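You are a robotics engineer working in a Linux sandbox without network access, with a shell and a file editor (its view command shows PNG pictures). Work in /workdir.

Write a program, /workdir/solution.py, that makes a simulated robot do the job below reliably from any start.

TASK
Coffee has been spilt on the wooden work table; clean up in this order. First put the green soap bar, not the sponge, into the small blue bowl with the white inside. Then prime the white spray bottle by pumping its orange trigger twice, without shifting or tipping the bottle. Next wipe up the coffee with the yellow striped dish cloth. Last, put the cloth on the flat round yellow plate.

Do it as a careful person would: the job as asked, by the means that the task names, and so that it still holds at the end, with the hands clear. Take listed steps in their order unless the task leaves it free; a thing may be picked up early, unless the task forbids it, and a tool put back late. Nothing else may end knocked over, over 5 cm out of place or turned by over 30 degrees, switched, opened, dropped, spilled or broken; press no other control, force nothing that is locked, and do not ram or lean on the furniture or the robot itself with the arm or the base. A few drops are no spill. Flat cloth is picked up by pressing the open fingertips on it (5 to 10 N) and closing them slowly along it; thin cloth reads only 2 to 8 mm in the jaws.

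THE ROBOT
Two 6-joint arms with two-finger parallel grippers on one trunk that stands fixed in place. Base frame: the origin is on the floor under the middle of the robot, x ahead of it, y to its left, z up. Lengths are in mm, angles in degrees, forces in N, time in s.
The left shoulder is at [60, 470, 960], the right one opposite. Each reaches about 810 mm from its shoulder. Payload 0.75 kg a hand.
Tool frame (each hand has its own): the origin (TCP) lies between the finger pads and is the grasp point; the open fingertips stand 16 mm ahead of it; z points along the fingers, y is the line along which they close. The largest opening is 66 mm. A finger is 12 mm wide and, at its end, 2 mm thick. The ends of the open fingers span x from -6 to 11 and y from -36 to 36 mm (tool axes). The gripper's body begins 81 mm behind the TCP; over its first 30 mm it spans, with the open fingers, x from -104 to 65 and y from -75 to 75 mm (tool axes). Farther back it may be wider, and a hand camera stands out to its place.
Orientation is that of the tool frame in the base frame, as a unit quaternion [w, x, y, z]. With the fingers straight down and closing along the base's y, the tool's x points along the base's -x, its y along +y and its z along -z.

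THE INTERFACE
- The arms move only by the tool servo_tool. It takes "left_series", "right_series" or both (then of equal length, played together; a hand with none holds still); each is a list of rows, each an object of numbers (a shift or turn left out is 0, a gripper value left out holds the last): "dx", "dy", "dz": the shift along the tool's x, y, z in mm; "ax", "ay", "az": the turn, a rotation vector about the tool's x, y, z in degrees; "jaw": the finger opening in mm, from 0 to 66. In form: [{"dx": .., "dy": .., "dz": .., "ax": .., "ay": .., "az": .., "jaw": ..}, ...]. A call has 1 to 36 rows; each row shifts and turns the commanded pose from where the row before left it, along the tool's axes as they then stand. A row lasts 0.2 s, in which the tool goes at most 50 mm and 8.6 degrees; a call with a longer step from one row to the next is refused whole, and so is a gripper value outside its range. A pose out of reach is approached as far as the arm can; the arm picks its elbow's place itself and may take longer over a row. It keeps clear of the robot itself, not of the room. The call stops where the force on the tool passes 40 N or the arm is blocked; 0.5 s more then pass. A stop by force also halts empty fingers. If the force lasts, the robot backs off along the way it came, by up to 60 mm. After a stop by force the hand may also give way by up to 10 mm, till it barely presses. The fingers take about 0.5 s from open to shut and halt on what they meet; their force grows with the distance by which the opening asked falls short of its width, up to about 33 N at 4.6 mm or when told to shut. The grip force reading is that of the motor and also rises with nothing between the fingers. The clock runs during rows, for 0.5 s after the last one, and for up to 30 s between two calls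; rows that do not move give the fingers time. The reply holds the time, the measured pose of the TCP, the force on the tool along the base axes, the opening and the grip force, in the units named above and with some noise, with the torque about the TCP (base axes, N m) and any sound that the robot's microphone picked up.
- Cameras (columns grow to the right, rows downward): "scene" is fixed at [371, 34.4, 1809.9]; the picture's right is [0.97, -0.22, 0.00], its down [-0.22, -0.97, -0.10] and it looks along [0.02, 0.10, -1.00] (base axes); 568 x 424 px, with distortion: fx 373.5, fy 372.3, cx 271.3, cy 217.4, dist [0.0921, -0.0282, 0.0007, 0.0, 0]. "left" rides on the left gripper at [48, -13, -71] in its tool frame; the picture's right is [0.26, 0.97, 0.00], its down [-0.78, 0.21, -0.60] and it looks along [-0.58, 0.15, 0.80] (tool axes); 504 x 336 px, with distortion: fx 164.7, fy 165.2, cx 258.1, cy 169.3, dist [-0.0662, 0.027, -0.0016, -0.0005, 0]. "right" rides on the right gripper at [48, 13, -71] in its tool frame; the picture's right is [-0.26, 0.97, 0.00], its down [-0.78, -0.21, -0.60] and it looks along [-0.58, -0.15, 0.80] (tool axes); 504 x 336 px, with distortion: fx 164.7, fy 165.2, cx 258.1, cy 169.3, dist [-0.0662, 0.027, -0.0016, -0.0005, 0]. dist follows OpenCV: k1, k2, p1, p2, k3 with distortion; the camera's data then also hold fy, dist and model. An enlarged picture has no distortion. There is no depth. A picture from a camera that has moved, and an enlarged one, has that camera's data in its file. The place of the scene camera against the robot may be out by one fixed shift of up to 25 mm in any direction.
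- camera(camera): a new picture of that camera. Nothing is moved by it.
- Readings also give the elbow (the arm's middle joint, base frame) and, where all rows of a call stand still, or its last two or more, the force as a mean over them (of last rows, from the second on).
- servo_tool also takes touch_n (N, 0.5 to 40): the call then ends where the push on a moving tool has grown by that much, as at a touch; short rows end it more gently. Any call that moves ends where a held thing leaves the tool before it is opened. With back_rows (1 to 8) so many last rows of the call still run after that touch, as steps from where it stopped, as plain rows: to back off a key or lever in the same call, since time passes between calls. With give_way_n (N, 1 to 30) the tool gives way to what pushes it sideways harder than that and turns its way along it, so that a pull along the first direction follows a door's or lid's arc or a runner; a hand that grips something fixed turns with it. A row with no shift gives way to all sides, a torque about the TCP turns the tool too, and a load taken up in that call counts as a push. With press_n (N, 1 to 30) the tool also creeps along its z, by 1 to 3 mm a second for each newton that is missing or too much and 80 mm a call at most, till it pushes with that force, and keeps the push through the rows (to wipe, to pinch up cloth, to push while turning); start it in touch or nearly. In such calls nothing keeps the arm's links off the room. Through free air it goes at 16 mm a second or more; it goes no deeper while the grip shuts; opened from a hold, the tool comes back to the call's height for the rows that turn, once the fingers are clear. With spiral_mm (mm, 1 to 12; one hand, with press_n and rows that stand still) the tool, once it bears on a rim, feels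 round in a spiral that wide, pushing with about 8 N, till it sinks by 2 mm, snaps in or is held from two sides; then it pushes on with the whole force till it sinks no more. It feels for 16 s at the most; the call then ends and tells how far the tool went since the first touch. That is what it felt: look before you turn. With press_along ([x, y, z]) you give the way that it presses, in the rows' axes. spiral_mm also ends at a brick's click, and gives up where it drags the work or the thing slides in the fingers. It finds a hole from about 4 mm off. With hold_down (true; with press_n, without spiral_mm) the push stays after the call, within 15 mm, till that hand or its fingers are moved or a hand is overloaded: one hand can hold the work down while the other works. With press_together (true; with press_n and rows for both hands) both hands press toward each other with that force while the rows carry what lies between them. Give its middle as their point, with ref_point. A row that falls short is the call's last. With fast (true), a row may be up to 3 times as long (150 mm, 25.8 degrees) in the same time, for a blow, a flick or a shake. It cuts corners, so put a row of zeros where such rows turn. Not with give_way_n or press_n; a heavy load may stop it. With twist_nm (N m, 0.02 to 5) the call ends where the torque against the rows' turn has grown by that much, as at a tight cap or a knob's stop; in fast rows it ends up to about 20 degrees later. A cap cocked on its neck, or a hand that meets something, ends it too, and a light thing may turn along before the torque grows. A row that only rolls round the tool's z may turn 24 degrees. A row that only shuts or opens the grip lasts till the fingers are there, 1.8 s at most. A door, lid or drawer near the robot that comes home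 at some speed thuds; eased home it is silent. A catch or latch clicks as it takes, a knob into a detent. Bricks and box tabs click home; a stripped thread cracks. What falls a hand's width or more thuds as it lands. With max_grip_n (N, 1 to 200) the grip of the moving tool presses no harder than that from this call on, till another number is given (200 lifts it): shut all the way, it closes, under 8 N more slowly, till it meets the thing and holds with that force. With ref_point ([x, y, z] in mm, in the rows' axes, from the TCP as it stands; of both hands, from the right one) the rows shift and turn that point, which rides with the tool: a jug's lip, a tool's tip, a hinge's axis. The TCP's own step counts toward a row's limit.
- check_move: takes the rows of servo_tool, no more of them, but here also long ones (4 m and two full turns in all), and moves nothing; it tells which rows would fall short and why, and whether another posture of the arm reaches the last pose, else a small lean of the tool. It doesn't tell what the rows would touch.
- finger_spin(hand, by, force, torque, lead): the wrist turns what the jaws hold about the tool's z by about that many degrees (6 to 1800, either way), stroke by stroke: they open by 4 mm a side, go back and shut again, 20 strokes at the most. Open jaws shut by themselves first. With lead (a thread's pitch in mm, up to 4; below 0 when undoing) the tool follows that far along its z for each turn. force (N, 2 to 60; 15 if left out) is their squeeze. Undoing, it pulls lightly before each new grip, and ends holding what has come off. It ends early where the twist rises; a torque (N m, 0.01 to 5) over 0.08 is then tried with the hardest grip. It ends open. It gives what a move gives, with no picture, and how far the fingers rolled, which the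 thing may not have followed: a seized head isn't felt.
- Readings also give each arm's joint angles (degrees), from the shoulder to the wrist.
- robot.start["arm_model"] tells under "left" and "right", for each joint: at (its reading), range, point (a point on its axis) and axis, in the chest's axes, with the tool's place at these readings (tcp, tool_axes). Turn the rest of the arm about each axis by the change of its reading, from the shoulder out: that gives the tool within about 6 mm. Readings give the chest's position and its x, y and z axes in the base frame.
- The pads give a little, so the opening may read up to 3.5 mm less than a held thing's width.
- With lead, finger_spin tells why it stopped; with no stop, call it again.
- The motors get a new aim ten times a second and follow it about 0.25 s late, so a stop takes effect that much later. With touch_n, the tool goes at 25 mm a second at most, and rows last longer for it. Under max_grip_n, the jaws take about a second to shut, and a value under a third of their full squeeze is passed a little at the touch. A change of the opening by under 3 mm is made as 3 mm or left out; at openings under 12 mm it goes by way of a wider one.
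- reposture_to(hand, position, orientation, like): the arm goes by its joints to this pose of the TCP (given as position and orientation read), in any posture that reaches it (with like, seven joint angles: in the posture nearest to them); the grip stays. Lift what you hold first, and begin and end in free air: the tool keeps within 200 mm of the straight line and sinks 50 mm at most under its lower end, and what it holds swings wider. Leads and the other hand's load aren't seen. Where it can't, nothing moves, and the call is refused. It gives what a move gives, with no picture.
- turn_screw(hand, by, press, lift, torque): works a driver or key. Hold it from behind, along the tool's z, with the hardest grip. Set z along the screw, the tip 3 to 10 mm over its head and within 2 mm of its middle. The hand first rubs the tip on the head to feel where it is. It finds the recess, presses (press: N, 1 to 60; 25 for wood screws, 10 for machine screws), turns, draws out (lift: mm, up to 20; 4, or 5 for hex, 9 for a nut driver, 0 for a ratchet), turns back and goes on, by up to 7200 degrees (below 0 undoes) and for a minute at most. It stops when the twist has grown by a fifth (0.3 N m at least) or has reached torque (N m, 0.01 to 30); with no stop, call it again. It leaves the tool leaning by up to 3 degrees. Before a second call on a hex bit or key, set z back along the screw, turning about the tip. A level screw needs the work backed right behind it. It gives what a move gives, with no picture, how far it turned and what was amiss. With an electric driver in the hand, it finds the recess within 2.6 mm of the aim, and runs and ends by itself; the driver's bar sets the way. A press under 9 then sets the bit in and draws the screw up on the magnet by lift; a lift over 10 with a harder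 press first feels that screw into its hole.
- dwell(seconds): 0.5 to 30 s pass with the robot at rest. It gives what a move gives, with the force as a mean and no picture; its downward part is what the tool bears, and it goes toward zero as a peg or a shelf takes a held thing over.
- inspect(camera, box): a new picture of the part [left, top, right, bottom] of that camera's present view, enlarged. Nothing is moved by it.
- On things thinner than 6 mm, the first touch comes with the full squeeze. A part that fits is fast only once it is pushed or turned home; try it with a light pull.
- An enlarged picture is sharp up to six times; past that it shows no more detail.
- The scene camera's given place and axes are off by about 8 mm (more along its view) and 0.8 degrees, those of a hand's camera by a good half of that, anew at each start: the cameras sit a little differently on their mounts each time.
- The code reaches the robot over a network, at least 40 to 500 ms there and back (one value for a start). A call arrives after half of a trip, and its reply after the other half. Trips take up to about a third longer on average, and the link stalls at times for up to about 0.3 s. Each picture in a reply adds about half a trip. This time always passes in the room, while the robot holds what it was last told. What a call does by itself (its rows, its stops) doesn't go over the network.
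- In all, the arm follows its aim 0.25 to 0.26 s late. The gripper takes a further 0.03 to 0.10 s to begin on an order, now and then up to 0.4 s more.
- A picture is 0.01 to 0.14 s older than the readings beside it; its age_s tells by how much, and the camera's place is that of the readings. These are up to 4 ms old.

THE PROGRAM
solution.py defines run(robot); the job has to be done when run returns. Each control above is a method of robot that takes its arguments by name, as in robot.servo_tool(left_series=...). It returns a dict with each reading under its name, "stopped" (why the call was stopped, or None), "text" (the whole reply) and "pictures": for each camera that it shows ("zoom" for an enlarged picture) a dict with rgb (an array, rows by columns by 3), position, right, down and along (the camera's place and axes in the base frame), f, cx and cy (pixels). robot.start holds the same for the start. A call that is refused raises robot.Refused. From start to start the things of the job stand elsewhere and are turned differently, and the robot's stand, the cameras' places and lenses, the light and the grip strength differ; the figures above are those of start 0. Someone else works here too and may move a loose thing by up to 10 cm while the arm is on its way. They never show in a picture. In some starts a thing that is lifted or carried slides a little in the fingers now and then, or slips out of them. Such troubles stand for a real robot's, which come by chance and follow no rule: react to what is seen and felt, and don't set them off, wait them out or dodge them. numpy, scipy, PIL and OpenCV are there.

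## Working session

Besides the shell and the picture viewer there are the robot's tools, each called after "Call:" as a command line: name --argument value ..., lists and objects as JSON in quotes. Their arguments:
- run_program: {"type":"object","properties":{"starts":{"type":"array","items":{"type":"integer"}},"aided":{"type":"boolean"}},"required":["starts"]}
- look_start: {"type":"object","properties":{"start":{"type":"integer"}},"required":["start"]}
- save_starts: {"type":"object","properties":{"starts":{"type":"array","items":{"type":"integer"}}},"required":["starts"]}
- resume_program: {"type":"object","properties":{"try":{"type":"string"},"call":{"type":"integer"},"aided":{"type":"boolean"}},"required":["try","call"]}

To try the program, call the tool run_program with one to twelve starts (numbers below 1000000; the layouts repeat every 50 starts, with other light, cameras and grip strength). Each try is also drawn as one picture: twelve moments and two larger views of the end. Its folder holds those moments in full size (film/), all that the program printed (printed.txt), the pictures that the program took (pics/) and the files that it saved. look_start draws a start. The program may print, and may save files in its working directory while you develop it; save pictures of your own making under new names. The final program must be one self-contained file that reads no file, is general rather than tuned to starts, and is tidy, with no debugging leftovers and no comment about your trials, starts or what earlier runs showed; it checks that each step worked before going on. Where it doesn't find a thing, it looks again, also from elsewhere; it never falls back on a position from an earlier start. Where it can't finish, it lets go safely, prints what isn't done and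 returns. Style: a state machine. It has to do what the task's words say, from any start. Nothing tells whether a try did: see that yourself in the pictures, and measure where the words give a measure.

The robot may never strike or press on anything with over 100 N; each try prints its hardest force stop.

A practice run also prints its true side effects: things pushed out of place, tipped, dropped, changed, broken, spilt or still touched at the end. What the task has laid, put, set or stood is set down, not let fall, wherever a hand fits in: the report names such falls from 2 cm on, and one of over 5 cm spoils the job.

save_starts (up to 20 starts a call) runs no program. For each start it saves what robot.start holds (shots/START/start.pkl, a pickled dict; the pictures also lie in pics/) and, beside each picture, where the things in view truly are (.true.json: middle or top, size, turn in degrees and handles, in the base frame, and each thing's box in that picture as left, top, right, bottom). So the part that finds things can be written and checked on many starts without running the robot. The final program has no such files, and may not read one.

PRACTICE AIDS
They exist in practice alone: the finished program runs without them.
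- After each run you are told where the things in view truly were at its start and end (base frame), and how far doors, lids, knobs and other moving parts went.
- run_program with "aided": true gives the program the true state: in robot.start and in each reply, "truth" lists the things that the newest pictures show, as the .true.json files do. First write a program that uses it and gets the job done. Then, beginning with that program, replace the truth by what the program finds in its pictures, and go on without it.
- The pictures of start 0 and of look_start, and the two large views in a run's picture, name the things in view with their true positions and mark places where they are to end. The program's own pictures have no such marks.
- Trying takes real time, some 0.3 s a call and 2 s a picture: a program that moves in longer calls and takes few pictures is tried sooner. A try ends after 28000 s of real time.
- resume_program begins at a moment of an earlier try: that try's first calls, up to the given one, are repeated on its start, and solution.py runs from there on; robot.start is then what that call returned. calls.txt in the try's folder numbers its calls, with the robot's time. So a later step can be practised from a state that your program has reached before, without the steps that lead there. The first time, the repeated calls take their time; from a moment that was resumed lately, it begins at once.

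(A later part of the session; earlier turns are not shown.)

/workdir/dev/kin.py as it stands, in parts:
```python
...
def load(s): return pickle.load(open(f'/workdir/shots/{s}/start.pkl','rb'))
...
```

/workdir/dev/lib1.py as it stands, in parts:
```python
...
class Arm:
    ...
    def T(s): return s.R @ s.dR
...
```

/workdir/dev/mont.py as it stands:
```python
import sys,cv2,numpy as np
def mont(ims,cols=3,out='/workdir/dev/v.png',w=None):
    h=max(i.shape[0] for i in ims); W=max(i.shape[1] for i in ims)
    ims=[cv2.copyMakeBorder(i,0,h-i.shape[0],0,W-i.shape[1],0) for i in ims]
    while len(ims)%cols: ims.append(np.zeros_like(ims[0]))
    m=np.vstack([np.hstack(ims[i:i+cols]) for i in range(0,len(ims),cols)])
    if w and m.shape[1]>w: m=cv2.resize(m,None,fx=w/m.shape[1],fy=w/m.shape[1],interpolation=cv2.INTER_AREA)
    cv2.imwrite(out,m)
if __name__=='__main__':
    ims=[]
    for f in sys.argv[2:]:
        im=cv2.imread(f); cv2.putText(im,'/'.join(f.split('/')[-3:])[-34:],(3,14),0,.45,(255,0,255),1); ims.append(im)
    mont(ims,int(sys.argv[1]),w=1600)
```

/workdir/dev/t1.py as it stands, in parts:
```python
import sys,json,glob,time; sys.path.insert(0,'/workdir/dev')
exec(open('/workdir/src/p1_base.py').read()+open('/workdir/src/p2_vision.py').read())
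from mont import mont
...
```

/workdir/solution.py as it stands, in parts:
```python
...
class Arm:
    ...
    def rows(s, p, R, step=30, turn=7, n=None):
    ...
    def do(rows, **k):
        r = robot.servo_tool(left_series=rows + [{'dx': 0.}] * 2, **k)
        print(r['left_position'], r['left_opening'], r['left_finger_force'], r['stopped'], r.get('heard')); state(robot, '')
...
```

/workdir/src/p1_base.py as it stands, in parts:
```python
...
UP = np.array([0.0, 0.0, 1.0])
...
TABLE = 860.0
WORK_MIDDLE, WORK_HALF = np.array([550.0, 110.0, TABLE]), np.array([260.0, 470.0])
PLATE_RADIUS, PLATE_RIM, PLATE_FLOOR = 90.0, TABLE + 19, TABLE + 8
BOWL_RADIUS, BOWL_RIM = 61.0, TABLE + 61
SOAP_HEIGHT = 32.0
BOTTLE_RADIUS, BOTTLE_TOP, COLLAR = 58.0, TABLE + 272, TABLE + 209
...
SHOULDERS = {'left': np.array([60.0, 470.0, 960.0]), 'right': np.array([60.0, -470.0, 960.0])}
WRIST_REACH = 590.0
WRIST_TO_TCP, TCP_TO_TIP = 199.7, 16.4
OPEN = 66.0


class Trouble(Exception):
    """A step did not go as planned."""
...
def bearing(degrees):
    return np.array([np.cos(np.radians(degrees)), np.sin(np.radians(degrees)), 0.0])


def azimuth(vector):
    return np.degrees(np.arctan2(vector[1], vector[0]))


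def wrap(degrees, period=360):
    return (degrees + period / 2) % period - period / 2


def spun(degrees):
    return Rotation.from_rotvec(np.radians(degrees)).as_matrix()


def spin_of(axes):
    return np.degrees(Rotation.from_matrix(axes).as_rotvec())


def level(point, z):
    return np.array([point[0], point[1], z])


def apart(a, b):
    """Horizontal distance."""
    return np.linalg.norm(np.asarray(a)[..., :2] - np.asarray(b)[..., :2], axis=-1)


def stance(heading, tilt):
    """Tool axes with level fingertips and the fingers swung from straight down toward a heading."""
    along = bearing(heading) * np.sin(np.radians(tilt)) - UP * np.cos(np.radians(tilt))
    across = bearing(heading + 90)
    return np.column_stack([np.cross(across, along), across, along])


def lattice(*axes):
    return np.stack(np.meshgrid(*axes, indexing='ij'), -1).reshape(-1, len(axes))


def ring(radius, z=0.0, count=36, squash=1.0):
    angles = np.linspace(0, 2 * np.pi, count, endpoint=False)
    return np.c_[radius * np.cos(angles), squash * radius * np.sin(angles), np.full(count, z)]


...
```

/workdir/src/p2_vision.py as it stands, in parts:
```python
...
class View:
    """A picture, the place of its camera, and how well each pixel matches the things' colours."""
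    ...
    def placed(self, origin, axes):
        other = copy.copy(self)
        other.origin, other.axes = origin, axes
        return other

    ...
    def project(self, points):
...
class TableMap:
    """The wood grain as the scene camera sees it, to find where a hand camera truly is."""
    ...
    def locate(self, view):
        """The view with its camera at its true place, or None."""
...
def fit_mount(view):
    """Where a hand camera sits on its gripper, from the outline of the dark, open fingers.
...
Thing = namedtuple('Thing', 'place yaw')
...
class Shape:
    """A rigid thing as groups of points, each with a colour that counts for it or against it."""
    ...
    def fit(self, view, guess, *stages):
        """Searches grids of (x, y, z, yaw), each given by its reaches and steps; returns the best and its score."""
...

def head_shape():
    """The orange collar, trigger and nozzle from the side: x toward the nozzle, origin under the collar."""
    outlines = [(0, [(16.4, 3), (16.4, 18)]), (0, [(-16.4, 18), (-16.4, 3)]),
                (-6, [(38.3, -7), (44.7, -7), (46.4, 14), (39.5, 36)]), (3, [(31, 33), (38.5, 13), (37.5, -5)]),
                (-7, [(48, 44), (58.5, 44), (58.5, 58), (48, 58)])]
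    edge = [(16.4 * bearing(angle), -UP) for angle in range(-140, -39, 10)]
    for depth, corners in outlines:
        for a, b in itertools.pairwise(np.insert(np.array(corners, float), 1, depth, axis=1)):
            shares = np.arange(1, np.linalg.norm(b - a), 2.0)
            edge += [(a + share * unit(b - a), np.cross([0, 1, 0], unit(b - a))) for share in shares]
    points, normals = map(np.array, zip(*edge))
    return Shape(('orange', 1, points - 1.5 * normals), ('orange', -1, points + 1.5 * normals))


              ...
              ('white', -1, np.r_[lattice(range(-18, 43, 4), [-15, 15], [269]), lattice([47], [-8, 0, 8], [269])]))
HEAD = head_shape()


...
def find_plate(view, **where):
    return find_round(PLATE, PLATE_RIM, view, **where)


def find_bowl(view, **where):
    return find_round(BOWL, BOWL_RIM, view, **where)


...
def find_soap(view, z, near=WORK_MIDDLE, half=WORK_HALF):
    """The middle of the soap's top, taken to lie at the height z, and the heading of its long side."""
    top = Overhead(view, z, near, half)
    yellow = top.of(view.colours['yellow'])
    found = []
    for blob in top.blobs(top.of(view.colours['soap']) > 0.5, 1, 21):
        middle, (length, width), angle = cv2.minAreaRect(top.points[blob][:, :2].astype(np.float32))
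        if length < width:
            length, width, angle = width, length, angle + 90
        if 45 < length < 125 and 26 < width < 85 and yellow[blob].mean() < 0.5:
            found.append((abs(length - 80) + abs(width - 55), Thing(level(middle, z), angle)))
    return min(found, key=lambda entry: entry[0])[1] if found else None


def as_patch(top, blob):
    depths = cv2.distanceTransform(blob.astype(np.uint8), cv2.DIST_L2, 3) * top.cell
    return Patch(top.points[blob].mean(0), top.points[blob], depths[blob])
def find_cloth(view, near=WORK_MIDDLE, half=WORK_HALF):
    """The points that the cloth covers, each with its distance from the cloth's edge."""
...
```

```bash
cd /workdir; grep -n "press_n\|touch_n" dev/*.py | cut -c1-220; for d in 005_start0 006_start2 007_start2; do echo == $d; cut -c1-230 runs/$d/printed.txt | head -34; done; python3 - <<'E'
import sys; sys.path.insert(0,'dev')
from kin import *
np.set_printoptions(precision=3,suppress=True)
for s in (0,1,9,12):
    d=load(s)
    for h in ('left','right'):
        q=d[h+'_orientation']; R=Rot.from_quat(q[1:]+q[:1]).as_matrix(); p=d['pictures'][h]
        print(s,h,R.T@(np.array(p['position'])-d[h+'_position']),R.T@p['along'],R.T@p['right'],p['f'],p['rgb'].shape)
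E
```

```text
dev/e2.py:13:    r = A.send([{'dx': 0.}] * 8, 'press', press_n=7); print(r['text'])
dev/e2.py:15:    r = A.send([{'jaw': float(j)} for j in np.linspace(62, 0, 16)] + [{'dx': 0.}] * 3, 'close', press_n=7); print(r['text'])
== 005_start0
   1.5 l a p=[ 335.1  327.9 1118.2] e=[ 5.1 -2.1 -1.8] rot=[0.1 0.5 0.2] F=[14.3 -8.   8.1] q=[ 27.  -8.  88.   0. 101.  27.] jaw=66.1 g=0.1 
   3.2 l still p=[ 334.5  329.2 1118.2] e=[ 4.5 -0.8 -1.8] rot=[0.1 0.7 0.2] F=[13.2 -8.8  7.3] q=[ 27.  -8.  88.   0. 101.  27.] jaw=66.1 g=0.1 
   4.2 l down5 p=[ 333.7  329.6 1113.3] e=[ 3.7 -0.4 -1.7] rot=[0.2 1.  0.2] F=[14.3 -7.3  8.9] q=[ 27.  -8.  89.   0. 100.  27.] jaw=66.1 g=0.1 
   5.2 l down5 p=[ 333.4  329.9 1107.9] e=[ 3.4 -0.1 -2.1] rot=[0.2 1.  0.2] F=[14.4 -8.2  9.6] q=[27. -9. 91.  0. 99. 27.] jaw=66.1 g=0.1 
   6.2 l down5 p=[ 334.2  329.6 1102.6] e=[ 4.2 -0.4 -2.4] rot=[0.2 0.9 0.2] F=[14.4 -6.2  9.1] q=[27. -9. 92.  0. 98. 27.] jaw=66.1 g=0.1 
   7.2 l down5 p=[ 333.7  329.5 1097.1] e=[ 3.7 -0.5 -2.9] rot=[0.2 1.  0.2] F=[15.2 -7.8  9. ] q=[27. -9. 93.  0. 97. 27.] jaw=66.1 g=0.1 
   8.2 l up5 p=[ 331.4  330.7 1098.1] e=[ 1.4  0.7 -6.9] rot=[0.5 1.4 0.2] F=[ 0.2  0.1 -9.3] q=[27. -9. 93.  0. 98. 27.] jaw=66.1 g=0.1 
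   9.2 l up5 p=[ 331.2  330.5 1103.9] e=[ 1.2  0.5 -6.1] rot=[0.5 1.3 0.1] F=[ -1.1   1.6 -10. ] q=[27. -9. 92.  0. 99. 27.] jaw=66.1 g=0.0 
  10.2 l up5 p=[ 330.6  330.7 1108.3] e=[ 0.6  0.7 -6.7] rot=[0.3 1.3 0.1] F=[ -0.7   1.4 -10.2] q=[27. -9. 91.  0. 99. 27.] jaw=66.1 g=0.0 
  11.2 l up5 p=[ 330.7  330.8 1115.4] e=[ 0.7  0.8 -4.6] rot=[0.2 0.9 0.1] F=[-4.3  1.4 -9.6] q=[ 27.  -9.  90.   0. 100.  27.] jaw=66.1 g=0.1 
  12.3 l x2 p=[ 331.3  330.1 1117.4] e=[-0.7  0.1 -2.6] rot=[0.  0.6 0.1] F=[ -6.8   3.  -10.5] q=[ 27.  -9.  89.   0. 100.  27.] jaw=66.1 g=0.1 
  13.3 l x2 p=[ 332.3  330.7 1120.1] e=[-1.7  0.7  0.1] rot=[-0.1  0.3  0.2] F=[ -8.8   3.3 -10.4] q=[ 27.  -9.  89.   0. 101.  27.] jaw=66.1 g=0.1 
  14.4 l x2 p=[ 333.2  331.6 1121.4] e=[-2.8  1.6  1.4] rot=[-0.1  0.1  0.2] F=[-11.6   5.  -11.4] q=[ 27.  -9.  88.   0. 101.  27.] jaw=66.1 g=0.0 
  15.4 l x2 p=[ 334.4  331.6 1121.3] e=[-3.6  1.6  1.3] rot=[-0.1  0.1  0.2] F=[-12.7   5.6 -10.8] q=[ 27.  -9.  88.   0. 101.  27.] jaw=66.1 g=0.1 
  16.4 l y2 p=[ 335.8  333.6 1121.5] e=[-2.2  1.6  1.5] rot=[-0.1  0.1  0.2] F=[-6.6  2.4 -5.4] q=[ 26.  -9.  88.   0. 101.  26.] jaw=66.1 g=0.1 
  17.5 l y2 p=[ 336.2  334.1 1121.6] e=[-1.8  0.1  1.6] rot=[-0.2  0.   0.2] F=[-4.8  1.3 -3.9] q=[ 26.  -9.  88.   0. 101.  26.] jaw=66.1 g=0.0 
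  18.5 l y2 p=[ 337.5  336.2 1121.6] e=[-0.5  0.2  1.6] rot=[-0.2  0.   0.2] F=[ 3.8 -3.3  6.2] q=[ 26.  -9.  88.   0. 101.  26.] jaw=66.1 g=0.1 
  19.5 l y2 p=[ 338.3  338.  1121.5] e=[0.3 0.  1.5] rot=[-0.2  0.   0.2] F=[ 2.4 -2.6  5.8] q=[ 25.  -9.  88.   0. 101.  25.] jaw=66.1 g=0.1 
  20.6 l y-2 p=[ 338.3  338.1 1121.4] e=[0.3 2.1 1.4] rot=[-0.2  0.1  0.2] F=[2.3 0.1 2.4] q=[ 25.  -9.  88.   0. 101.  25.] jaw=66.1 g=0.1 
  21.6 l y-2 p=[ 337.3  336.2 1121.1] e=[-0.7  2.2  1.1] rot=[-0.2  0.1  0.1] F=[ 3.9 -1.6  6.1] q=[ 26.  -9.  88.   0. 101.  26.] jaw=66.1 g=0.1 
  22.6 l y-2 p=[ 337.1  335.4 1121. ] e=[-0.9  3.4  1. ] rot=[-0.2  0.1  0.1] F=[-3.   2.5 -3.2] q=[ 26.  -9.  88.   0. 101.  26.] jaw=66.1 g=0.1 
  23.6 l y-2 p=[ 336.2  333.3 1121. ] e=[-1.8  3.3  1. ] rot=[-0.2  0.   0.1] F=[-1.7  2.6  0.7] q=[ 26.  -9.  88.   0. 101.  26.] jaw=66.1 g=0.0 
  27.0 l H p=[ 439.3  156.2 1082. ] e=[-0.7  3.2  2. ] rot=[-0.1  0.8  0.2] F=[-5.9 13.9  0.9] q=[  60.   10.  113. -106.   65.  126.] jaw=66.1 g=0.2 
  28.9 l H p=[ 516.   154.6 1080.7] e=[-4.   1.6  0.7] rot=[-0.3  0.2  0.3] F=[-11.4  12.2   0.3] q=[  51.   17.  102. -111.   57.  126.] jaw=66.1 g=0.0 
  31.7 l H p=[ 443.7  149.1 1070.7] e=[ 3.7 -3.9 -9.3] rot=[1.1 0.5 0. ] F=[  9.6 -14.1  -3.4] q=[  60.   12.  112. -107.   65.  127.] jaw=66.1 g=0.1 
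  35.1 l H p=[ 441.8  150.8 1070.6] e=[ 1.8 -2.2 -9.4] rot=[0.9 0.7 0.2] F=[  6.2 -11.3  -5.9] q=[  60.   12.  112. -107.   66.   37.] jaw=66.1 g=0.1 
  38.7 l H p=[ 441.7  151.2 1070.9] e=[ 1.7 -1.8 -9.1] rot=[0.6 0.6 0.2] F=[ 6.3 -7.8 -4.9] q=[  60.   12.  112. -107.   66.  -53.] jaw=66.1 g=0.0 
  40.5 l H p=[ 516.7  155.1 1080.9] e=[-3.3  2.1  0.9] rot=[-0.4  0.2  0.4] F=[-11.2  12.1   0. ] q=[  51.   17.  102. -111.   57.  -54.] jaw=66.1 g=0.0 
== 006_start2
   3.5 l  p=[ 325.6  331.7 1117.1] e=[-4.4  1.7 -2.9] rot=[ 0.9  0.  -0.1] F=[-11.4   6.2 -11.7] q=[ 28. -10.  90.  -1. 100.  28.] jaw=66.0 g=0.0 
   6.6 l  p=[ 371.1  141.5 1022.7] e=[-8.9 41.5 22.7] rot=[ 7.6 11.6  9.3] F=[3.7 1.4 3.6] q=[ 44.  -8. 126.  64.   6. -62.] jaw=66.0 g=0.0  left hand out of reach, approached as far as the arm can=row 11 (row 11: the arm can't ta
   9.1 r above p=[ 506.7 -167.5  985.6] e=[-3.3 -0.5  3.6] rot=[ 0.5  0.  -0.3] F=[-23.8 -15.6  -8.5] q=[34. 41. 42.  0. 97.  0.] jaw=66.0 g=0.0 
  10.6 r above p=[ 510.  -165.9  908.7] e=[0.  1.1 6.7] rot=[ 0.5 -0.2 -0.3] F=[2.5 2.7 5.7] q=[34. 42. 55.  0. 83.  0.] jaw=66.0 g=0.0 
  11.3 r above p=[ 510.1 -165.6  895.5] e=[0.1 1.4 5.5] rot=[ 0.6 -0.2 -0.5] F=[4.1 1.8 5.2] q=[34. 42. 57.  0. 80.  0.] jaw=66.0 g=0.0 
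  13.6 r press p=[ 511.6 -165.1  878. ] e=[  1.6   1.9 -12. ] rot=[ 0.8 -0.7 -0.5] F=[11.3  7.  15.5] q=[34. 43. 59.  0. 77.  0.] jaw=65.9 g=0.0 
t: 13.6
left_position: [371.0, 141.6, 1020.8]
left_orientation: [0.438, 0.335, 0.801, -0.235]
left_wrist_force: [-1.4, 1.7, 2.2]
left_mean force: [-0.3, 1.02, 2.2]
left_torque: [0.02, -0.1, 0.04]
left_opening: 66.0
left_finger_force: 0.1
left_joint angles: [44.0, -8.0, 0.0, 126.5, 70.0, 6.3, -67.9]
left_elbow: [72.0, 457.9, 1264.8]
right_position: [511.6, -165.1, 878.0]
right_orientation: [0.008, -0.288, 0.958, 0.005]
right_wrist_force: [11.3, 7.0, 15.5]
right_mean force: [5.3, 3.26, 8.8]
right_torque: [-0.63, 0.37, -0.1]
right_opening: 65.9
right_finger_force: 0.0
right_joint angles: [33.9, 42.9, 0.0, 58.9, 0.3, 77.2, 0.3]
right_elbow: [265.9, -332.1, 1138.9]
right joints allow a turn about the tool's z of: [170.0, -170.0]
chest position: [-0.3, -0.0, 960.0]
chest axes: [[1.0, 0.0, 0.0003], [0.0, 1.0, 0.0], [-0.0003, 0.0, 1.0]]
  20.6 r close p=[ 512.8 -165.   876.3] e=[  2.8   2.  -13.7] rot=[ 1.2 -0.9 -0.2] F=[ 0.2 -0.8 11.5] q=[34. 43. 59.  0. 76. -0.] jaw=0.0 g=25.8 
t: 20.6
left_position: [370.6, 142.0, 1019.3]
left_orientation: [0.436, 0.335, 0.802, -0.234]
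left_wrist_force: [-0.3, 2.2, 2.1]
left_mean force: [-1.43, 1.76, 1.85]
== 007_start2
   2.3 l  P=[ 262.9  519.4 1117.8] e=[ 2.9 -0.6 -2.2] rot=[0.5 0.  0. ] F=[10.6  3.2  6.9] q=[-13. -27. 105.  -0. 102. -13.] jaw=66.0 g=0.0 
   5.3 r  P=[ 258.4 -338.1 1110.3] e=[-1.6 61.9 -9.7] rot=[ 1.6  1.7 13.2] F=[-6.5 -3.2 -5.9] q=[ 32. -22. 102.   2. 100.  19.] jaw=66.0 g=0.1 stopped in row 12 (right hand): the force on the tool passed its limit at 41 N (the rea
   9.0 r above P=[453.  -64.9 975.1] e=[-57.  102.1  -6.9] rot=[ 1.1  1.6 10.5] F=[-6.  -7.  -0.3] q=[ 45.  57.  14.   2. 110.   2.] jaw=66.0 g=0.0  right hand out of reach, approached as far as the arm can=row 13 (row 13: the arm
mount right [-7.7 -3.1  2.8  0.1  0.3 -0. ] 1.0
   fix above 447 dp [10.6  8.9  7.6] dR [-2.3 -0.8  4.6] P [463.6 -56.  982.7] tips dz 4.8
  12.0 r above P=[459.2 -54.1 885.4] e=[-61.4 104.  -26.6] rot=[-0.1  3.1 10.4] F=[ 9.2  8.3 -3.8] q=[46. 52. 41. -0. 90. -3.] jaw=66.0 g=0.1  stops so far=1, the hardest at 41 N
   fix  220 dp [9.  8.1 4. ] dR [-2.4 -0.8  5.5] P [457.6 -54.9 881.8] tips dz 2.3
  14.9 r trim P=[ 534.  -141.6  886.1] e=[-48.  120.5 -32.5] rot=[ 0.   3.9 10.8] F=[ 1.6  0.9 -5.7] q=[35. 51. 43. -2. 87. -5.] jaw=66.0 g=0.0  stops so far=1, the hardest at 41 N
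   fix  184 dp [9.9 5.9 3.8] dR [-2.3 -0.7  5.5] P [ 534.9 -143.8  885.9] tips dz 0.5
  17.0 r trim P=[ 526.5 -158.6  889.3] e=[-42.1 119.9 -30.2] rot=[ 0.5  3.6 11. ] F=[23.6 17.   0.4] q=[34. 45. 54. -2. 81. -5.] jaw=66.0 g=0.1  stops so far=1, the hardest at 41 N
   fix  163 dp [9.5 5.7 3.6] dR [-2.3 -0.8  5.7] P [ 526.1 -158.8  889.1] tips dz 0.3
  19.2 r down P=[ 526.1 -159.1  887.7] e=[-42.1 119.6 -28.6] rot=[ 0.7  3.4 11. ] F=[22.8 16.6 -0.3] q=[34. 44. 55. -2. 81. -5.] jaw=66.0 g=0.0  stops so far=1, the hardest at 41 N
  20.4 r down P=[ 525.2 -159.9  883.8] e=[-43.  118.8 -29.5] rot=[ 0.5  3.5 11. ] F=[23.2 16.8 -0.8] q=[34. 44. 56. -2. 80. -5.] jaw=66.0 g=0.1  stops so far=1, the hardest at 41 N
  21.5 r down P=[ 525.  -160.4  880.8] e=[-43.2 118.3 -29.5] rot=[ 0.7  3.4 11. ] F=[22.5 16.1 -0.5] q=[34. 44. 56. -2. 79. -5.] jaw=66.0 g=0.1  stops so far=1, the hardest at 41 N
  22.7 r down P=[ 525.4 -160.4  879.7] e=[-42.8 118.3 -27.6] rot=[ 0.6  3.3 11. ] F=[19.5 14.2 -0.4] q=[34. 44. 57. -2. 79. -5.] jaw=66.0 g=0.1  stops so far=1, the hardest at 41 N
  23.8 r down P=[ 525.2 -160.6  879. ] e=[-43.  118.1 -25.3] rot=[ 0.8  3.1 11.1] F=[21.4 15.2  1.7] q=[34. 44. 57. -2. 78. -5.] jaw=65.9 g=0.0  stops so far=1, the hardest at 41 N
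  25.0 r down P=[ 525.4 -160.5  879.1] e=[-42.8 118.2 -22.2] rot=[ 0.8  3.  11.1] F=[ 7.7  5.5 -0.1] q=[34. 44. 57. -2. 78. -5.] jaw=66.0 g=0.0  stops so far=1, the hardest at 41 N
  26.1 r down P=[ 526.1 -160.2  878.9] e=[-42.1 118.5 -19.4] rot=[ 0.8  2.7 11. ] F=[16.5 12.3  4.6] q=[34. 44. 57. -2. 78. -5.] jaw=65.9 g=0.1  stops so far=1, the hardest at 41 N
   fix pressed 137 dp [8.2 4.5 5.5] dR [-2.5 -0.3  6. ] P [ 524.8 -161.4  880.8] tips dz 0.5
  31.9 r close P=[ 525.3 -161.9  881.3] e=[-41.6 118.  -18.9] rot=[ 0.9  2.6 10.9] F=[-0.2  0.3 -0.9] q=[34. 44. 57. -2. 78. -5.] jaw=0.0 g=25.8  stops so far=1, the hardest at 41 N
  33.8 r  P=[ 524.7 -163.4  909.1] e=[-42.2 116.5 -31.1] rot=[ 0.4  3.7 10.9] F=[10.2  7.8 -4.7] q=[34. 44. 53. -2. 84. -5.] jaw=0.0 g=25.7  stops so far=1, the hardest at 41 N
  35.6 r  P=[ 527.5 -162.5 1008.6] e=[-39.4 117.4 -11.6] rot=[ 1.5  1.7 10.8] F=[-21.8 -14.4  -8.5] q=[ 34.  44.  33.  -2. 101.  -6.] jaw=0.0 g=25.8  stops so far=1, the hardest at 41 N
{'name': 'dish cloth', 'centre': [548.0, -248.0, 860.0], 'corners': [[658.0, -202.0, 861.0], [442.0, -189.0, 861.0], [435.0, -297.0, 855.0], [655.0, -302.0, 840.0]], 'top_z': 869.0, 'own_corners': [[442.0, -189.0, 861.0], [444.0, 
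0 left [ 48.538 -12.574 -70.29 ] [-0.576  0.153  0.803] [ 0.256  0.967 -0.001] 164.7 (336, 504, 3)
0 right [ 47.985  13.155 -71.142] [-0.577 -0.152  0.803] [-0.257  0.967 -0.001] 164.7 (336, 504, 3)
1 left [ 48.045 -11.867 -70.026] [-0.575  0.155  0.803] [ 0.257  0.966 -0.003] 164.7 (336, 504, 3)
1 right [ 47.642  12.685 -70.851] [-0.577 -0.152  0.803] [-0.256  0.967 -0.002] 164.7 (336, 504, 3)
9 left [ 48.198 -11.834 -70.209] [-0.577  0.154  0.803] [ 0.256  0.967 -0.001] 164.7 (336, 504, 3)
9 right [ 47.841  12.137 -71.353] [-0.577 -0.153  0.802] [-0.256  0.967 -0.   ] 164.7 (336, 504, 3)
12 left [ 47.86  -11.86  -69.867] [-0.578  0.153  0.802] [0.256 0.967 0.   ] 164.7 (336, 504, 3)
12 right [ 47.77   12.587 -71.15 ] [-0.577 -0.152  0.802] [-0.255  0.967 -0.   ] 164.7 (336, 504, 3)
```

```bash
cd /workdir; python3 - <<'E'
s=open('src/p2_vision.py').read()
s=s.replace('''def head_shape():
    """The orange collar, trigger and nozzle from the side: x toward the nozzle, origin under the collar."""''',
'''def head_shape(side):
    """The orange collar, trigger and nozzle, looked at along +y or -y: x toward the nozzle, origin under the collar."""''')
s=s.replace('''    points, normals = map(np.array, zip(*edge))
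    return Shape(''','''    points, normals = (np.array(part) * [1, side, 1] for part in zip(*edge))
    return Shape(''')
s=s.replace("HEAD = head_shape()\n","""SOAP = Shape(('soap', 1, np.r_[lattice(range(-28, 29, 8), [-24, 24], [0]), lattice([-36, 36], range(-16, 17, 4), [0])]),
             ('soap', -1, np.r_[lattice(range(-28, 29, 8), [-31, 31], [0]), lattice([-43, 43], range(-16, 17, 4), [0])]))
""")
s=s.replace('''            found.append((abs(length - 80) + abs(width - 55), Thing(level(middle, z), angle)))
    return min(found, key=lambda entry: entry[0])[1] if found else None
''','''            found.append((abs(length - 80) + abs(width - 55), Thing(level(middle, z), angle)))
    if not found:
        return None
    rough = min(found, key=lambda entry: entry[0])[1]
    return SOAP.fit(view, rough, ((14, 14, 0, 8), (2, 2, 1, 4)), ((2, 2, 0, 3), (0.5, 0.5, 1, 1)))[0]
''')
open('src/p2_vision.py','w').write(s)
E
cat > src/p3_arm.py <<'E'

# ---------------------------------------------------------------- the arms

def row(shift=(0, 0, 0), turn=(0, 0, 0), **jaw):
    return dict(zip(('dx', 'dy', 'dz', 'ax', 'ay', 'az'), map(float, (*shift, *turn))), **jaw)


def box(x, y, z):
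    return lattice(*[np.linspace(low, high, int((high - low) / 25) + 2) for low, high in (x, y, z)])


# Points that fill the open hand, in tool axes: fingers, rail, camera, housing, wrist.
HAND = np.r_[box((-6, 11), (-36, 36), (0, 16)), box((-25, 25), (-55, 55), (-81, -35)),
             box((-30, 35), (-75, 75), (-111, -81)), box((30, 65), (-30, 30), (-111, -70)),
             box((-104, -30), (-28, 28), (-150, -81)), box((-40, 40), (-40, 40), (-240, -111))]


class Arm:
    """One arm, worked in the map's frame: its readings are corrected by what its camera sees."""

    def __init__(self, robot, name):
        self.robot, self.name, self.shoulder = robot, name, SHOULDERS[name]
        self.shift, self.twist = np.zeros(3), np.eye(3)
        self.read(robot.start)
        self.aim, self.aim_axes = self.reading, self.reading_axes
        camera = View(robot.start['pictures'][name])
        self.mount = self.axes.T @ (camera.origin - self.place), self.axes.T @ camera.axes
        self.mount_fit = 0.6
        self.rest = None  # where what the hand holds can be set down

    @property
    def place(self):
        return self.reading + self.shift

    @property
    def axes(self):
        return self.reading_axes @ self.twist

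    def read(self, reply):
        self.reading = np.array(reply[f'{self.name}_position'], float)
        self.reading_axes = Rotation.from_quat(np.roll(reply[f'{self.name}_orientation'], -1)).as_matrix()
        self.opening = reply[f'{self.name}_opening']

    def heading_to(self, place):
        return azimuth(place - self.shoulder)

    def spare_reach(self, place, axes):
        wrist = place - self.shift - WRIST_TO_TCP * axes[:, 2]
        return WRIST_REACH - np.linalg.norm(wrist - self.shoulder)

    def look(self, table):
        """A view from the hand's camera; where the map shows its true place, the correction is renewed."""
        view = View(self.robot.camera(camera=self.name)['pictures'][self.name])
        if self.mount_fit < 0.9 and self.opening > OPEN - 1:
            fitted, share = fit_mount(view.placed(*self.mount))
            if share > self.mount_fit:
                self.mount, self.mount_fit = (fitted.origin, fitted.axes), share
        view = view.placed(self.place + self.axes @ self.mount[0], self.axes @ self.mount[1])
        located = table.locate(view)
        if located:
            axes = located.axes @ self.mount[1].T
            self.shift = located.origin - axes @ self.mount[0] - self.reading
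            self.twist = self.reading_axes.T @ axes
        return located or view

    def give_way(self, reason):
        self.aim, self.aim_axes = self.reading, self.reading_axes
        raise Trouble(reason)

    def play(self, rows, **options):
        """Runs rows and keeps track of the commanded pose."""
        for first in range(0, len(rows), 36):
            reply = self.robot.servo_tool(**{f'{self.name}_series': rows[first:first + 36]}, **options)
            self.read(reply)
            if reply['stopped']:
                self.give_way(reply['stopped'])
        for step in rows:
            self.aim = self.aim + self.aim_axes @ [step['dx'], step['dy'], step['dz']]
            self.aim_axes = self.aim_axes @ spun([step['ax'], step['ay'], step['az']])
        return reply

    def command(self, aim, aim_axes, step):
        shift, turn = aim - self.aim, spin_of(self.aim_axes.T @ aim_axes)
        count = int(max(np.linalg.norm(shift) / step, np.linalg.norm(turn) / min(7, step / 2.5))) + 1
        self.play([row((self.aim_axes @ spun(turn * i / count)).T @ shift / count, turn / count)
                   for i in range(count)] + [row()])

    def move(self, place, axes, step=30):
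        """Commands a pose, along a straight line; friction leaves the hand some millimetres off it."""
        self.command(place - self.shift, axes @ self.twist.T, step)
        if np.linalg.norm(self.reading - self.aim) > 35:
            self.give_way(f'the {self.name} hand fell short of its goal')

    def move_by(self, shift, step=15):
        self.command(self.aim + shift, self.aim_axes, step)

    def trim(self, place, axes):
        """Adds what is still missing to the command; exact while the hand keeps going one way."""
        self.command(self.aim + place - self.place, axes @ self.axes.T @ self.aim_axes, 20)

    def touch_down(self, press, lowest):
        """Lowers the hand until its command lies so much farther below it than in free air."""
        free = 12.0
        while self.place[2] > lowest:
            height = self.reading[2]
            self.move_by(-3 * UP)
            lag = self.reading[2] - self.aim[2]
            if height - self.reading[2] > 2:
                free = lag
            if lag - free > press:
                return
        raise Trouble('nothing was felt under the hand')

    def set_jaw(self, *openings):
        self.play([row(jaw=float(opening)) for opening in openings] + [row()] * 3)

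E
cat > src/p4_job.py <<'E'

# ---------------------------------------------------------------- the job

class Job:
    """The state machine: each state does one step, checks it and returns the next state."""

    STEPS = {'soap': 'putting the soap into the bowl', 'bottle': 'pumping the trigger twice',
             'spill': 'wiping up the coffee', 'cloth': 'putting the cloth on the plate'}

    def __init__(self, robot):
        self.robot = robot
        self.left, self.right = Arm(robot, 'left'), Arm(robot, 'right')
        self.table = self.overview = self.wiper = None
        self.things, self.done, self.pumps, self.wipes = {}, set(), 0, 0

    # Looking

    def scene(self):
        return View(self.robot.camera(camera='scene')['pictures']['scene'], self.overview and self.overview.white)

    def close_up(self, place, half):
        pixels = self.overview.project(place + ring(half * 1.2))
        corners = np.clip([pixels.min(0), pixels.max(0)], 0, self.overview.rgb.shape[1::-1])
        reply = self.robot.inspect(camera='scene', box=corners.astype(int).ravel().tolist())
        return View(reply['pictures']['zoom'], self.overview.white)

    def views(self):
        """Views of the table for as long as more are wanted: from above, then from the hands."""
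        yield self.scene()
        yield self.scene()
        for arm, y in ((self.left, 400), (self.left, 170), (self.right, -120)):
            lookout = np.array([310.0, y, TABLE + 230])
            self.travel(arm, lookout, stance(arm.heading_to(level(WORK_MIDDLE + [0, y - 110, 0], 0)), 10))
            view = arm.look(self.table)
            self.park(arm)
            yield view

    def support(self, place):
        """The height of what a thing at this place lies on."""
        if apart(place, self.things['bowl'].place) < BOWL_RADIUS - 15:
            return BOWL_SEAT
        return PLATE_FLOOR if apart(place, self.things['plate'].place) < PLATE_RADIUS - 10 else TABLE

    # Planning and travelling

    def margin(self, arm, place, axes):
        """By how much a pose is out of reach or too near the bottle or the bowl; zero if it is good."""
        points = place + HAND @ axes.T
        gaps = [np.maximum(apart(points, self.things[name].place) - radius, points[:, 2] - top).min() - 10
                for name, radius, top in (('bottle', BOTTLE_RADIUS, BOTTLE_TOP), ('bowl', BOWL_RADIUS, BOWL_RIM))
                if name in self.things]
        return min(0, arm.spare_reach(place, axes), *gaps)

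    def choose(self, arm, poses):
        """The first good one of these poses, else the nearest to being good."""
        place, axes = max(poses, key=lambda pose: self.margin(arm, *pose))
        if self.margin(arm, place, axes) < -12:
            raise Trouble(f'the {arm.name} hand cannot get there')
        return place, axes

    def travel(self, arm, place, axes, step=30):
        """Goes straight if that way is clear, else by a bend toward the robot."""
        start, turn = arm.place, spin_of(arm.axes.T @ axes)

        def way(bend, share):
            point = start + share * (place - start) - [bend * (1 - abs(2 * share - 1)), 0, 0]
            return point, arm.axes @ spun(share * turn)

        bend = max((0, 40, 80, 130, 190), key=lambda bend: min(
            self.margin(arm, *way(bend, share)) for share in np.linspace(0.15, 0.85, 11)))
        if bend:
            arm.move(*way(bend, 0.5), step)
        arm.move(place, axes, step)

    def park(self, arm):
        place = np.array([170, arm.shoulder[1] / 2, TABLE + 160])
        if apart(arm.place, place) < 30:
            return
        if arm.place[2] < place[2] - 40:
            arm.move_by(level([0, 0], place[2] - 20 - arm.place[2]), 25)
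        axes = stance(arm.heading_to(place), 0)
        if arm.axes[2, 0] > 0.5:
            self.roll_over(arm, level(arm.place - 30 * arm.axes[:, 2], TABLE + 240), arm.axes[:, 2])
        self.travel(arm, place, axes)

    def roll_over(self, arm, place, along):
        """Halfway between a hand that points down and a level one with its camera on top."""
        self.travel(arm, place, stance(azimuth(along), 90) @ spun(-90 * UP))

    def lay_down(self, arm, place, axes, opening):
        """Lowers what the hand holds from a little above this pose until it rests, lets go and withdraws."""
        for height in (40, 28, 18):
            arm.trim(place + height * UP, axes)
        arm.touch_down(3, place[2] - 30)
        arm.set_jaw(opening)
        arm.rest = None
        arm.move_by(-30 * axes[:, 2] + 10 * UP, 10)
        arm.set_jaw(OPEN)
        arm.move_by(70 * UP, 25)

    # States

    def begin(self):
        for arm in (self.left, self.right):
            self.park(arm)
            arm.set_jaw(OPEN)
        self.overview = self.scene()
        self.table = TableMap(self.overview)
        return self.survey

    def survey(self):
        """Finds the things with both hands out of the way, and picks the first step that is still to do."""
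        if self.table is None:
            return self.begin
        for arm in (self.left, self.right):
            self.park(arm)
        finders = {'plate': find_plate, 'bowl': find_bowl, 'bottle': find_bottle, 'cloth': find_cloth,
                   'soap': lambda view: find_soap(view, PLATE_FLOOR + SOAP_HEIGHT)}
        if 'spill' not in self.things:
            finders['spill'] = find_spill
        for view in self.views():
            seen = {name: finder(view) for name, finder in finders.items()}
            self.things.update({name: thing for name, thing in seen.items() if thing})
            finders = {name: finders[name] for name, thing in seen.items() if not thing}
            if not finders:
                break
        else:
            raise Trouble('not to be seen: ' + ', '.join(finders))
        self.done -= {'soap', 'cloth'}
        if self.support(self.things['soap'].place) != BOWL_SEAT:
            return self.take_soap
        self.done.add('soap')
        if 'bottle' not in self.done:
            return self.prime
        on_plate = np.mean(apart(self.things['cloth'].points, self.things['plate'].place) < PLATE_RADIUS)
        if 'spill' not in self.done or on_plate < 0.7:
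            return self.take_cloth
        self.done.add('cloth')
        return None

    def soap_grip(self):
        """Across the soap's narrow side, leaning as little as the reach to it and to the bowl allows."""
        arm, soap, bowl = self.left, self.things['soap'], self.things['bowl']
        radial = arm.heading_to(soap.place) - 30
        heading = radial + wrap(soap.yaw - radial, 180)
        above_bowl = level(bowl.place, BOWL_RIM + 55)
        tilts = [tilt for tilt in (15, 22, 29, 36)
                 if arm.spare_reach(above_bowl, stance(arm.heading_to(above_bowl), tilt)) > 0] or [43]
        tip = level(soap.place + 10 * bearing(heading), self.support(soap.place) + 12)
        return self.choose(arm, [pose_of(tip, heading + flip, tilt) for flip in (0, 180) for tilt in tilts])

    def take_soap(self):
        arm = self.left
        place, axes = self.soap_grip()
        self.travel(arm, place - 115 * axes[:, 2], axes)
        for back in (75, 50, 32, 20):
            before = self.things['soap']
            soap = find_soap(arm.look(self.table), self.support(before.place) + SOAP_HEIGHT, before.place, 160)
            if not soap:
                raise Trouble('the soap is no longer there')
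            self.things['soap'] = soap
            if apart(soap.place, before.place) > 25:
                arm.move_by(-back / 2 * axes[:, 2] + 20 * UP)
                return self.take_soap
            place, axes = self.soap_grip()
            arm.trim(place - back * axes[:, 2], axes)
        for back in (10, 0):
            arm.trim(place - back * axes[:, 2], axes)
        arm.set_jaw(0)
        arm.rest = place, axes
        arm.move_by(55 * UP)
        if not 25 < arm.opening < 62:
            raise Trouble('the soap is not in the fingers')
        return self.put_soap

    def put_soap(self):
        arm = self.left
        taken_place, taken_axes = arm.rest
        tilt = np.degrees(np.arccos(-taken_axes[2, 2]))
        grip_height = taken_place[2] - self.support(taken_place)
        bowl = self.things['bowl']
        above = level(bowl.place, BOWL_RIM + 22 + grip_height)
        above, axes = self.choose(arm, [(above, stance(arm.heading_to(above) + swing, tilt + more))
                                        for more in (0, 7, 14) for swing in (-15, 0, -30, 15, -45, 30, -60, 45)])
        if arm.place[2] < above[2]:
            arm.move(level(arm.place, above[2] + 8), arm.axes, 15)
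        self.travel(arm, above + 5 * UP, axes, 20)
        view = arm.look(self.table)
        seen = find_bowl(view, near=bowl.place, half=120, least=0.15)
        if not seen:
            raise Trouble('the bowl is no longer there')
        self.things['bowl'] = seen
        if apart(seen.place, bowl.place) > 25:
            return self.put_soap
        soap = find_soap(view, arm.place[2] - grip_height + SOAP_HEIGHT, arm.place, 80)
        hold = arm.place - soap.place if soap else np.zeros(3)
        self.lay_down(arm, level(seen.place + hold, BOWL_SEAT + grip_height), axes, min(arm.opening + 10, OPEN))
        return self.survey

    def prime(self):
        """Pinches the trigger against the collar from the side, so that no force is left to push the bottle."""
        arm, bottle = self.left, self.things['bottle']
        side = 1 if bearing(bottle.yaw + 90) @ (bottle.place - level([0, 300], TABLE)) > 0 else -1
        forward, along = bearing(bottle.yaw), side * bearing(bottle.yaw + 90)
        axes, shape = stance(azimuth(along), 90) @ spun(180 * UP), head_shape(side)
        head = Thing(level(bottle.place, COLLAR), bottle.yaw)

        def goal(back):
            return head.place + 15 * forward - 8 * UP - back * along

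        self.roll_over(arm, goal(185) + 40 * UP, along)
        arm.move(goal(150), axes)
        fine = (((4, 8, 4, 0), (1, 2, 1, 1)), ((1.5, 3, 1.5, 0), (0.25, 0.5, 0.25, 1)))
        for reach, backs in ((24, (90, 65, 50)), (8, (42, 35)), (4, (29, 23, 16, 10, 5))):
            head, score = shape.fit(arm.look(self.table), head, ((reach, reach, reach, 0), 2), *fine)
            if score < 0.4:
                raise Trouble('the head of the bottle is not where it was')
            for back in backs:
                (arm.move if back == backs[0] and reach == 24 else arm.trim)(goal(back), axes)
        if abs((arm.place - goal(5)) @ forward) > 3:
            raise Trouble('the fingers are not round the trigger')
        while self.pumps < 2:
            self.pump(arm, side)
        self.done.add('bottle')
        self.back_out(arm)
        return self.survey

    def pump(self, arm, side):
        """One stroke; the wrist swings along so that the finger behind the collar stays where it is."""
        def swing(distance, jaw):
            return row((0, -side * distance, 0), (np.degrees(side * distance / WRIST_TO_TCP), 0, 0), jaw=jaw)

        reply = arm.play([swing(2, 60), swing(2, 55), swing(2, 50), swing(2, 45), swing(0, 0), row(), row()])
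        pumped = 'click' in str(reply.get('heard')) or 41 < arm.opening < 46
        self.pumps += pumped
        arm.play([swing(0, 48), swing(-2, 52), swing(-2, 56), swing(-2, 60), swing(-2, OPEN), row(), row()])
        if not pumped:
            raise Trouble('the trigger did not go all the way')

    def back_out(self, arm):
        along = bearing(azimuth(arm.axes[:, 2]))
        arm.move_by(-50 * along + 10 * UP, 8)
        arm.move_by(-100 * along + 20 * UP, 25)

    def cloth_grip(self, arm):
        """On the middle of the cloth's thickest part."""
        cloth = self.things['cloth']
        inner = cloth.points[cloth.depths > min(40, 0.8 * cloth.depths.max())]
        middle = inner[apart(inner, cloth.place).argmin()]
        tip = level(middle, self.support(middle) + 2)
        radial = arm.heading_to(tip)
        return self.choose(arm, [pose_of(tip, heading, tilt) for tilt in (25, 33, 41)
                                 for heading in (0, radial, radial - 30, radial + 30, radial - 60)])

    def take_cloth(self):
        arms = (self.left, self.right) if 'spill' in self.done else (self.right, self.left)
        try:
            arm, (place, axes) = arms[0], self.cloth_grip(arms[0])
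        except Trouble:
            arm, (place, axes) = arms[1], self.cloth_grip(arms[1])
        self.travel(arm, place + 100 * UP, axes)
        for height in (60, 35, 22):
            before = self.things['cloth']
            cloth = find_cloth(arm.look(self.table), before.place, 240)
            if height > 50 and cloth:
                self.things['cloth'] = cloth
                if apart(cloth.place, before.place) > 35:
                    return self.take_cloth
            place, axes = self.cloth_grip(arm)
            arm.trim(place + height * UP, axes)
        arm.look(self.table)
        arm.trim(place + 14 * UP, axes)
        arm.touch_down(12, place[2] - 25)
        arm.set_jaw(*np.linspace(62, 0, 16))
        if arm.opening < 1:
            raise Trouble('the cloth is not in the fingers')
        arm.rest = arm.place, axes
        self.wiper = arm
        if 'spill' not in self.done:
            return self.wipe
        return self.put_cloth if arm is self.left else self.hand_over

    def slide(self, arm, spot):
        """Slides the cloth along the table to a spot, or as near to it as the hand can get."""
        rest_place, rest_axes = arm.rest
        tip = level(spot, (rest_place + TCP_TO_TIP * rest_axes[:, 2])[2] - 4)
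        heading = arm.heading_to(tip)
        arm.move(*self.choose(arm, [pose_of(tip - short * bearing(heading), heading, tilt)
                                    for short in range(0, 160, 8) for tilt in (30, 35, 40, 45)]), 10)

    def wipe(self):
        arm, spill = self.wiper, self.things['spill']
        way = np.array([0, -np.sign(arm.shoulder[1]), 0])
        for lane in (0, -28, 28):
            for end in (-55, 45, -55):
                self.slide(arm, spill.place + [lane, 0, 0] + end * way)
        self.slide(arm, spill.place - 170 * way)
        self.wipes += 1
        self.close_up(spill.place, 110)
        self.done.add('spill')
        return self.put_cloth if arm is self.left else self.hand_over

    def hand_over(self):
        """The right hand holds the cloth up and the left one takes it just below."""
        giver, taker = self.right, self.left
        spots = [np.array([x, y, TABLE + 200]) for y in (-30, -70, 10, -110) for x in (440, 470, 410, 380)]

        def poses(spot):
            return pose_of(spot, 90, 45), (spot - 45 * UP, stance(-90, 90))

        offer, (place, axes) = poses(max(spots, key=lambda spot: min(
            self.margin(arm, *pose) for arm, pose in zip((giver, taker), poses(spot)))))
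        giver.move_by(130 * UP)
        self.travel(giver, *offer, 20)
        giver.look(self.table)
        self.travel(taker, place - 130 * axes[:, 2], axes)
        taker.look(self.table)
        place = giver.place + TCP_TO_TIP * giver.axes[:, 2] - 45 * UP
        for back in (70, 35, 0):
            taker.trim(place - back * axes[:, 2], axes)
            taker.look(self.table)
        taker.set_jaw(0)
        if taker.opening < 1 or giver.opening < 1:
            raise Trouble('the cloth did not get into the left hand')
        taker.rest, giver.rest = self.plate_pose(), None
        giver.set_jaw(OPEN)
        giver.move_by(-70 * giver.axes[:, 2])
        self.park(giver)
        return self.put_cloth

    def plate_pose(self):
        tip = level(self.things['plate'].place, PLATE_FLOOR + 10)
        radial = self.left.heading_to(tip)
        return self.choose(self.left, [pose_of(tip, radial + swing, tilt)
                                       for tilt in (25, 35, 45) for swing in (-40, -20, -60, 0, 20)])

    def put_cloth(self):
        arm = self.left
        place, axes = self.plate_pose()
        arm.move(level(arm.place, TABLE + 210), arm.axes, 15)
        self.travel(arm, level(place, TABLE + 200), axes, 20)
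        before = self.things['plate']
        plate = find_plate(arm.look(self.table), near=before.place, half=120, least=0.15)
        if not plate:
            raise Trouble('the plate is no longer there')
        self.things['plate'] = plate
        if apart(plate.place, before.place) > 25:
            return self.put_cloth
        place, axes = self.plate_pose()
        arm.move(place + 55 * UP, axes, 10)
        self.lay_down(arm, place, axes, OPEN)
        return self.survey

    def recover(self):
        """Sets down what is still held and frees both hands."""
        for arm in (self.left, self.right):
            if arm.rest and arm.opening > 1:
                (place, axes), arm.rest = arm.rest, None
                if apart(arm.place, place) > 30:
                    arm.move(level(arm.place, max(arm.place[2], BOWL_RIM + 55)), arm.axes, 15)
                    self.travel(arm, level(place, arm.place[2]), axes, 20)
                self.lay_down(arm, place, axes, OPEN)
            arm.rest = None
            arm.set_jaw(OPEN)
            if arm.axes[2, 0] > 0.5 and apart(arm.place, self.things['bottle'].place) < 130:
                self.back_out(arm)
        return self.survey


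def run(robot):
    job = Job(robot)
    state, visits, troubles = job.begin, Counter(), 0
    while state:
        visits[state.__name__] += 1
        try:
            if visits[state.__name__] > 8 and state not in (job.survey, job.recover):
                raise Trouble('tried too often')
            following = state()
        except (Trouble, robot.Refused) as trouble:
            print(f'{state.__name__}: {trouble}')
            troubles += 1
            following = job.recover if troubles <= MOST_TROUBLES + 2 else None
        state = None if troubles > MOST_TROUBLES and following == job.survey else following
    undone = [text for step, text in Job.STEPS.items() if step not in job.done]
    print('Not done: ' + '; '.join(undone) if undone else 'All done.')
E
python3 - <<'E'
s=open('/workdir/src/p1_base.py').read()
s=s.replace("BOWL_RADIUS, BOWL_RIM = 61.0, TABLE + 61","BOWL_RADIUS, BOWL_RIM, BOWL_SEAT = 61.0, TABLE + 61, TABLE + 22")
s=s.replace("OPEN = 66.0\n","OPEN = 66.0\n\nMOST_TROUBLES = 10\n")
s=s.replace('''def lattice(''','''def pose_of(tip, heading, tilt):
    """The place and axes of the tool for a stance with the fingertips at a point."""
    axes = stance(heading, tilt)
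    return tip - TCP_TO_TIP * axes[:, 2], axes


def lattice(''')
open('/workdir/src/p1_base.py','w').write(s)
E
cat > dev/tail.py <<'E'


# ======== development logging
import pickle as _pickle, sys as _sys
np.set_printoptions(precision=1, suppress=True, linewidth=200)
_LOG = open('log.txt', 'w'); _VIEWS = []; _T = [0.0]
def _say(*a):
    print(f'{_T[0]:6.1f}', *a, file=_LOG, flush=True)
def _where():
    f = _sys._getframe(2); names = []
    while f and f.f_code.co_name not in ('run', '_run'):
        if not f.f_code.co_name.startswith(('_', '<')) and f.f_code.co_name not in ('play', 'command'): names.append(f.f_code.co_name)
        f = f.f_back
    return '/'.join(names[::-1])
class _Robot:
    def __init__(s, robot): s.r = robot; s.start = robot.start; s.Refused = robot.Refused; s.last = robot.start; s.n = 0
    def __getattr__(s, name):
        def call(**kw):
            s.last = r = getattr(s.r, name)(**kw); s.n += 1
            if 't' in r: _T[0] = r['t']
            if r.get('truth') and name in ('camera', 'inspect'):
                _say('      truth', *[f"{t['name'][-10:]}={t.get('centre')}/{t.get('yaw','')}/{t.get('tilt','')}" for t in r['truth'] if t['name'] in ('olive oil soap bar', 'small blue bowl', 'spray bottle', 'dish cloth', 'side plate')])
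            return r
        return call
_play = Arm.play
def _play2(s, rows, **kw):
    try: return _play(s, rows, **kw)
    finally:
        r = s.robot.last
        extra = [k + '=' + str(r[k])[:150] for k in r if k not in ('text', 'truth', 'pictures', 'stopped', 't', 'arm_model') and not k.startswith(('left_', 'right_', 'chest')) and 'joints allow' not in k and 'stops so far' not in k and 'stopped in' not in k]
        _say(f"#{s.robot.n} {s.name[0]} {_where()} P={s.place} e={s.reading - s.aim} F={np.array(r[s.name + '_wrist_force']).round()} q={np.array(r[s.name + '_joint angles']).round().astype(int)[[0,1,3,4,5,6]]} j={s.opening}", ('STOP ' + r['stopped'][:200]) if r['stopped'] else '', *extra)
Arm.play = _play2
def _keep(v, tag):
    _VIEWS.append(dict(tag=tag, rgb=v.rgb, origin=v.origin, axes=v.axes, lens=v.lens, dist=v.distortion, white=v.white))
    _pickle.dump(_VIEWS[-1], open(f'view{len(_VIEWS) - 1:03d}.pkl', 'wb')); return len(_VIEWS) - 1
_look = Arm.look
def _look2(s, *a):
    old = s.shift; v = _look(s, *a)
    _say(f"   look v{_keep(v, _where())} {'NOFIX' if old is s.shift else ''} shift={s.shift} twist={spin_of(s.twist)} P={s.place} level={s.axes[2,1]*66:.1f} mount={s.mount[0]} {s.mount_fit:.2f} white={v.white}")
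    return v
Arm.look = _look2
def _wrap_view(name):
    old = getattr(Job, name)
    def new(s, *a):
        v = old(s, *a); _say(f'   {name} v{_keep(v, _where())}'); return v
    setattr(Job, name, new)
_wrap_view('scene'); _wrap_view('close_up')
_fit = Shape.fit; _SC = []
def _fit2(s, *a):
    r = _fit(s, *a); _SC.append(round(float(r[1]), 2))
    if _sys._getframe(1).f_code.co_name[:5] != 'find_': _say('   fit', r[0].place, r[0].yaw, _SC.pop())
    return r
Shape.fit = _fit2
def _wrap_find(name):
    old = globals()[name]
    def new(*a, **k):
        _SC.clear(); t = old(*a, **k)
        _say('   ' + name, None if t is None else (f'{t.place} yaw {t.yaw:.0f}' if isinstance(t, Thing) else f'{t.place} n={len(t.points)} depth={t.depths.max():.0f}'), _SC); return t
    globals()[name] = new
for _n in [n for n in list(globals()) if n.startswith('find_') and n != 'find_round']: _wrap_find(_n)
_run = run
def run(robot):
    _run(_Robot(robot))
E
cat > build.sh <<'E'
#!/bin/bash
cd /workdir
cat src/p1_base.py src/p2_vision.py src/p3_arm.py src/p4_job.py > solution.py
[ "$1" = final ] || cat dev/tail.py >> solution.py
python3 -m py_compile solution.py && wc -l solution.py
E
chmod +x build.sh; ./build.sh; cd dev; python3 t1.py | sed -e 's/ z .*soap/ soap/; s/cloth.*//' | head -12
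```

```text
962 solution.py
0 [0.55, 0.61, 0.82, 0.52, 0.57, 0.58] soap=[12. 12.]89 
1 [0.9, 0.64, 0.82, 0.55, 0.45, 0.95] soap=[-6. -8.]91 
2 [0.83, 0.79, 0.86, 0.54, 0.51, 0.89] soap=[ 3. 16.]91 
3 [0.68, 0.68, 0.88, 0.68, 0.88, 0.69] soap=[-12.  15.]89 
4 [0.78, 0.84, 0.81, 0.69, 0.71, 0.8] soap=[20. 14.]91 
5 [0.76, 0.76, 0.82, 0.55, 0.57, 0.81] soap=[-6. 27.]90 
6 [0.79, 0.64, 0.85, 0.55, 0.51, 0.92] soap=[26.  4.]90 
7 [0.66, 0.58, 0.8, 0.53, 0.71, 0.66] soap=[ -8. -17.]89 
8 [0.57, 0.9, 0.83, 0.56, 0.69, 0.57] soap=[16.  3.]176 
9 [0.81, 0.48, 0.83, 0.54, 0.62, 0.84] soap=[-10.  -8.]90 
10 [0.65, 0.86, 0.79, 0.56, 0.5, 0.68] soap=[-20.   5.]85 
11 [0.67, 0.94, 0.84, 0.54, 0.5, 0.67] soap=[-1.  9.]86 
```

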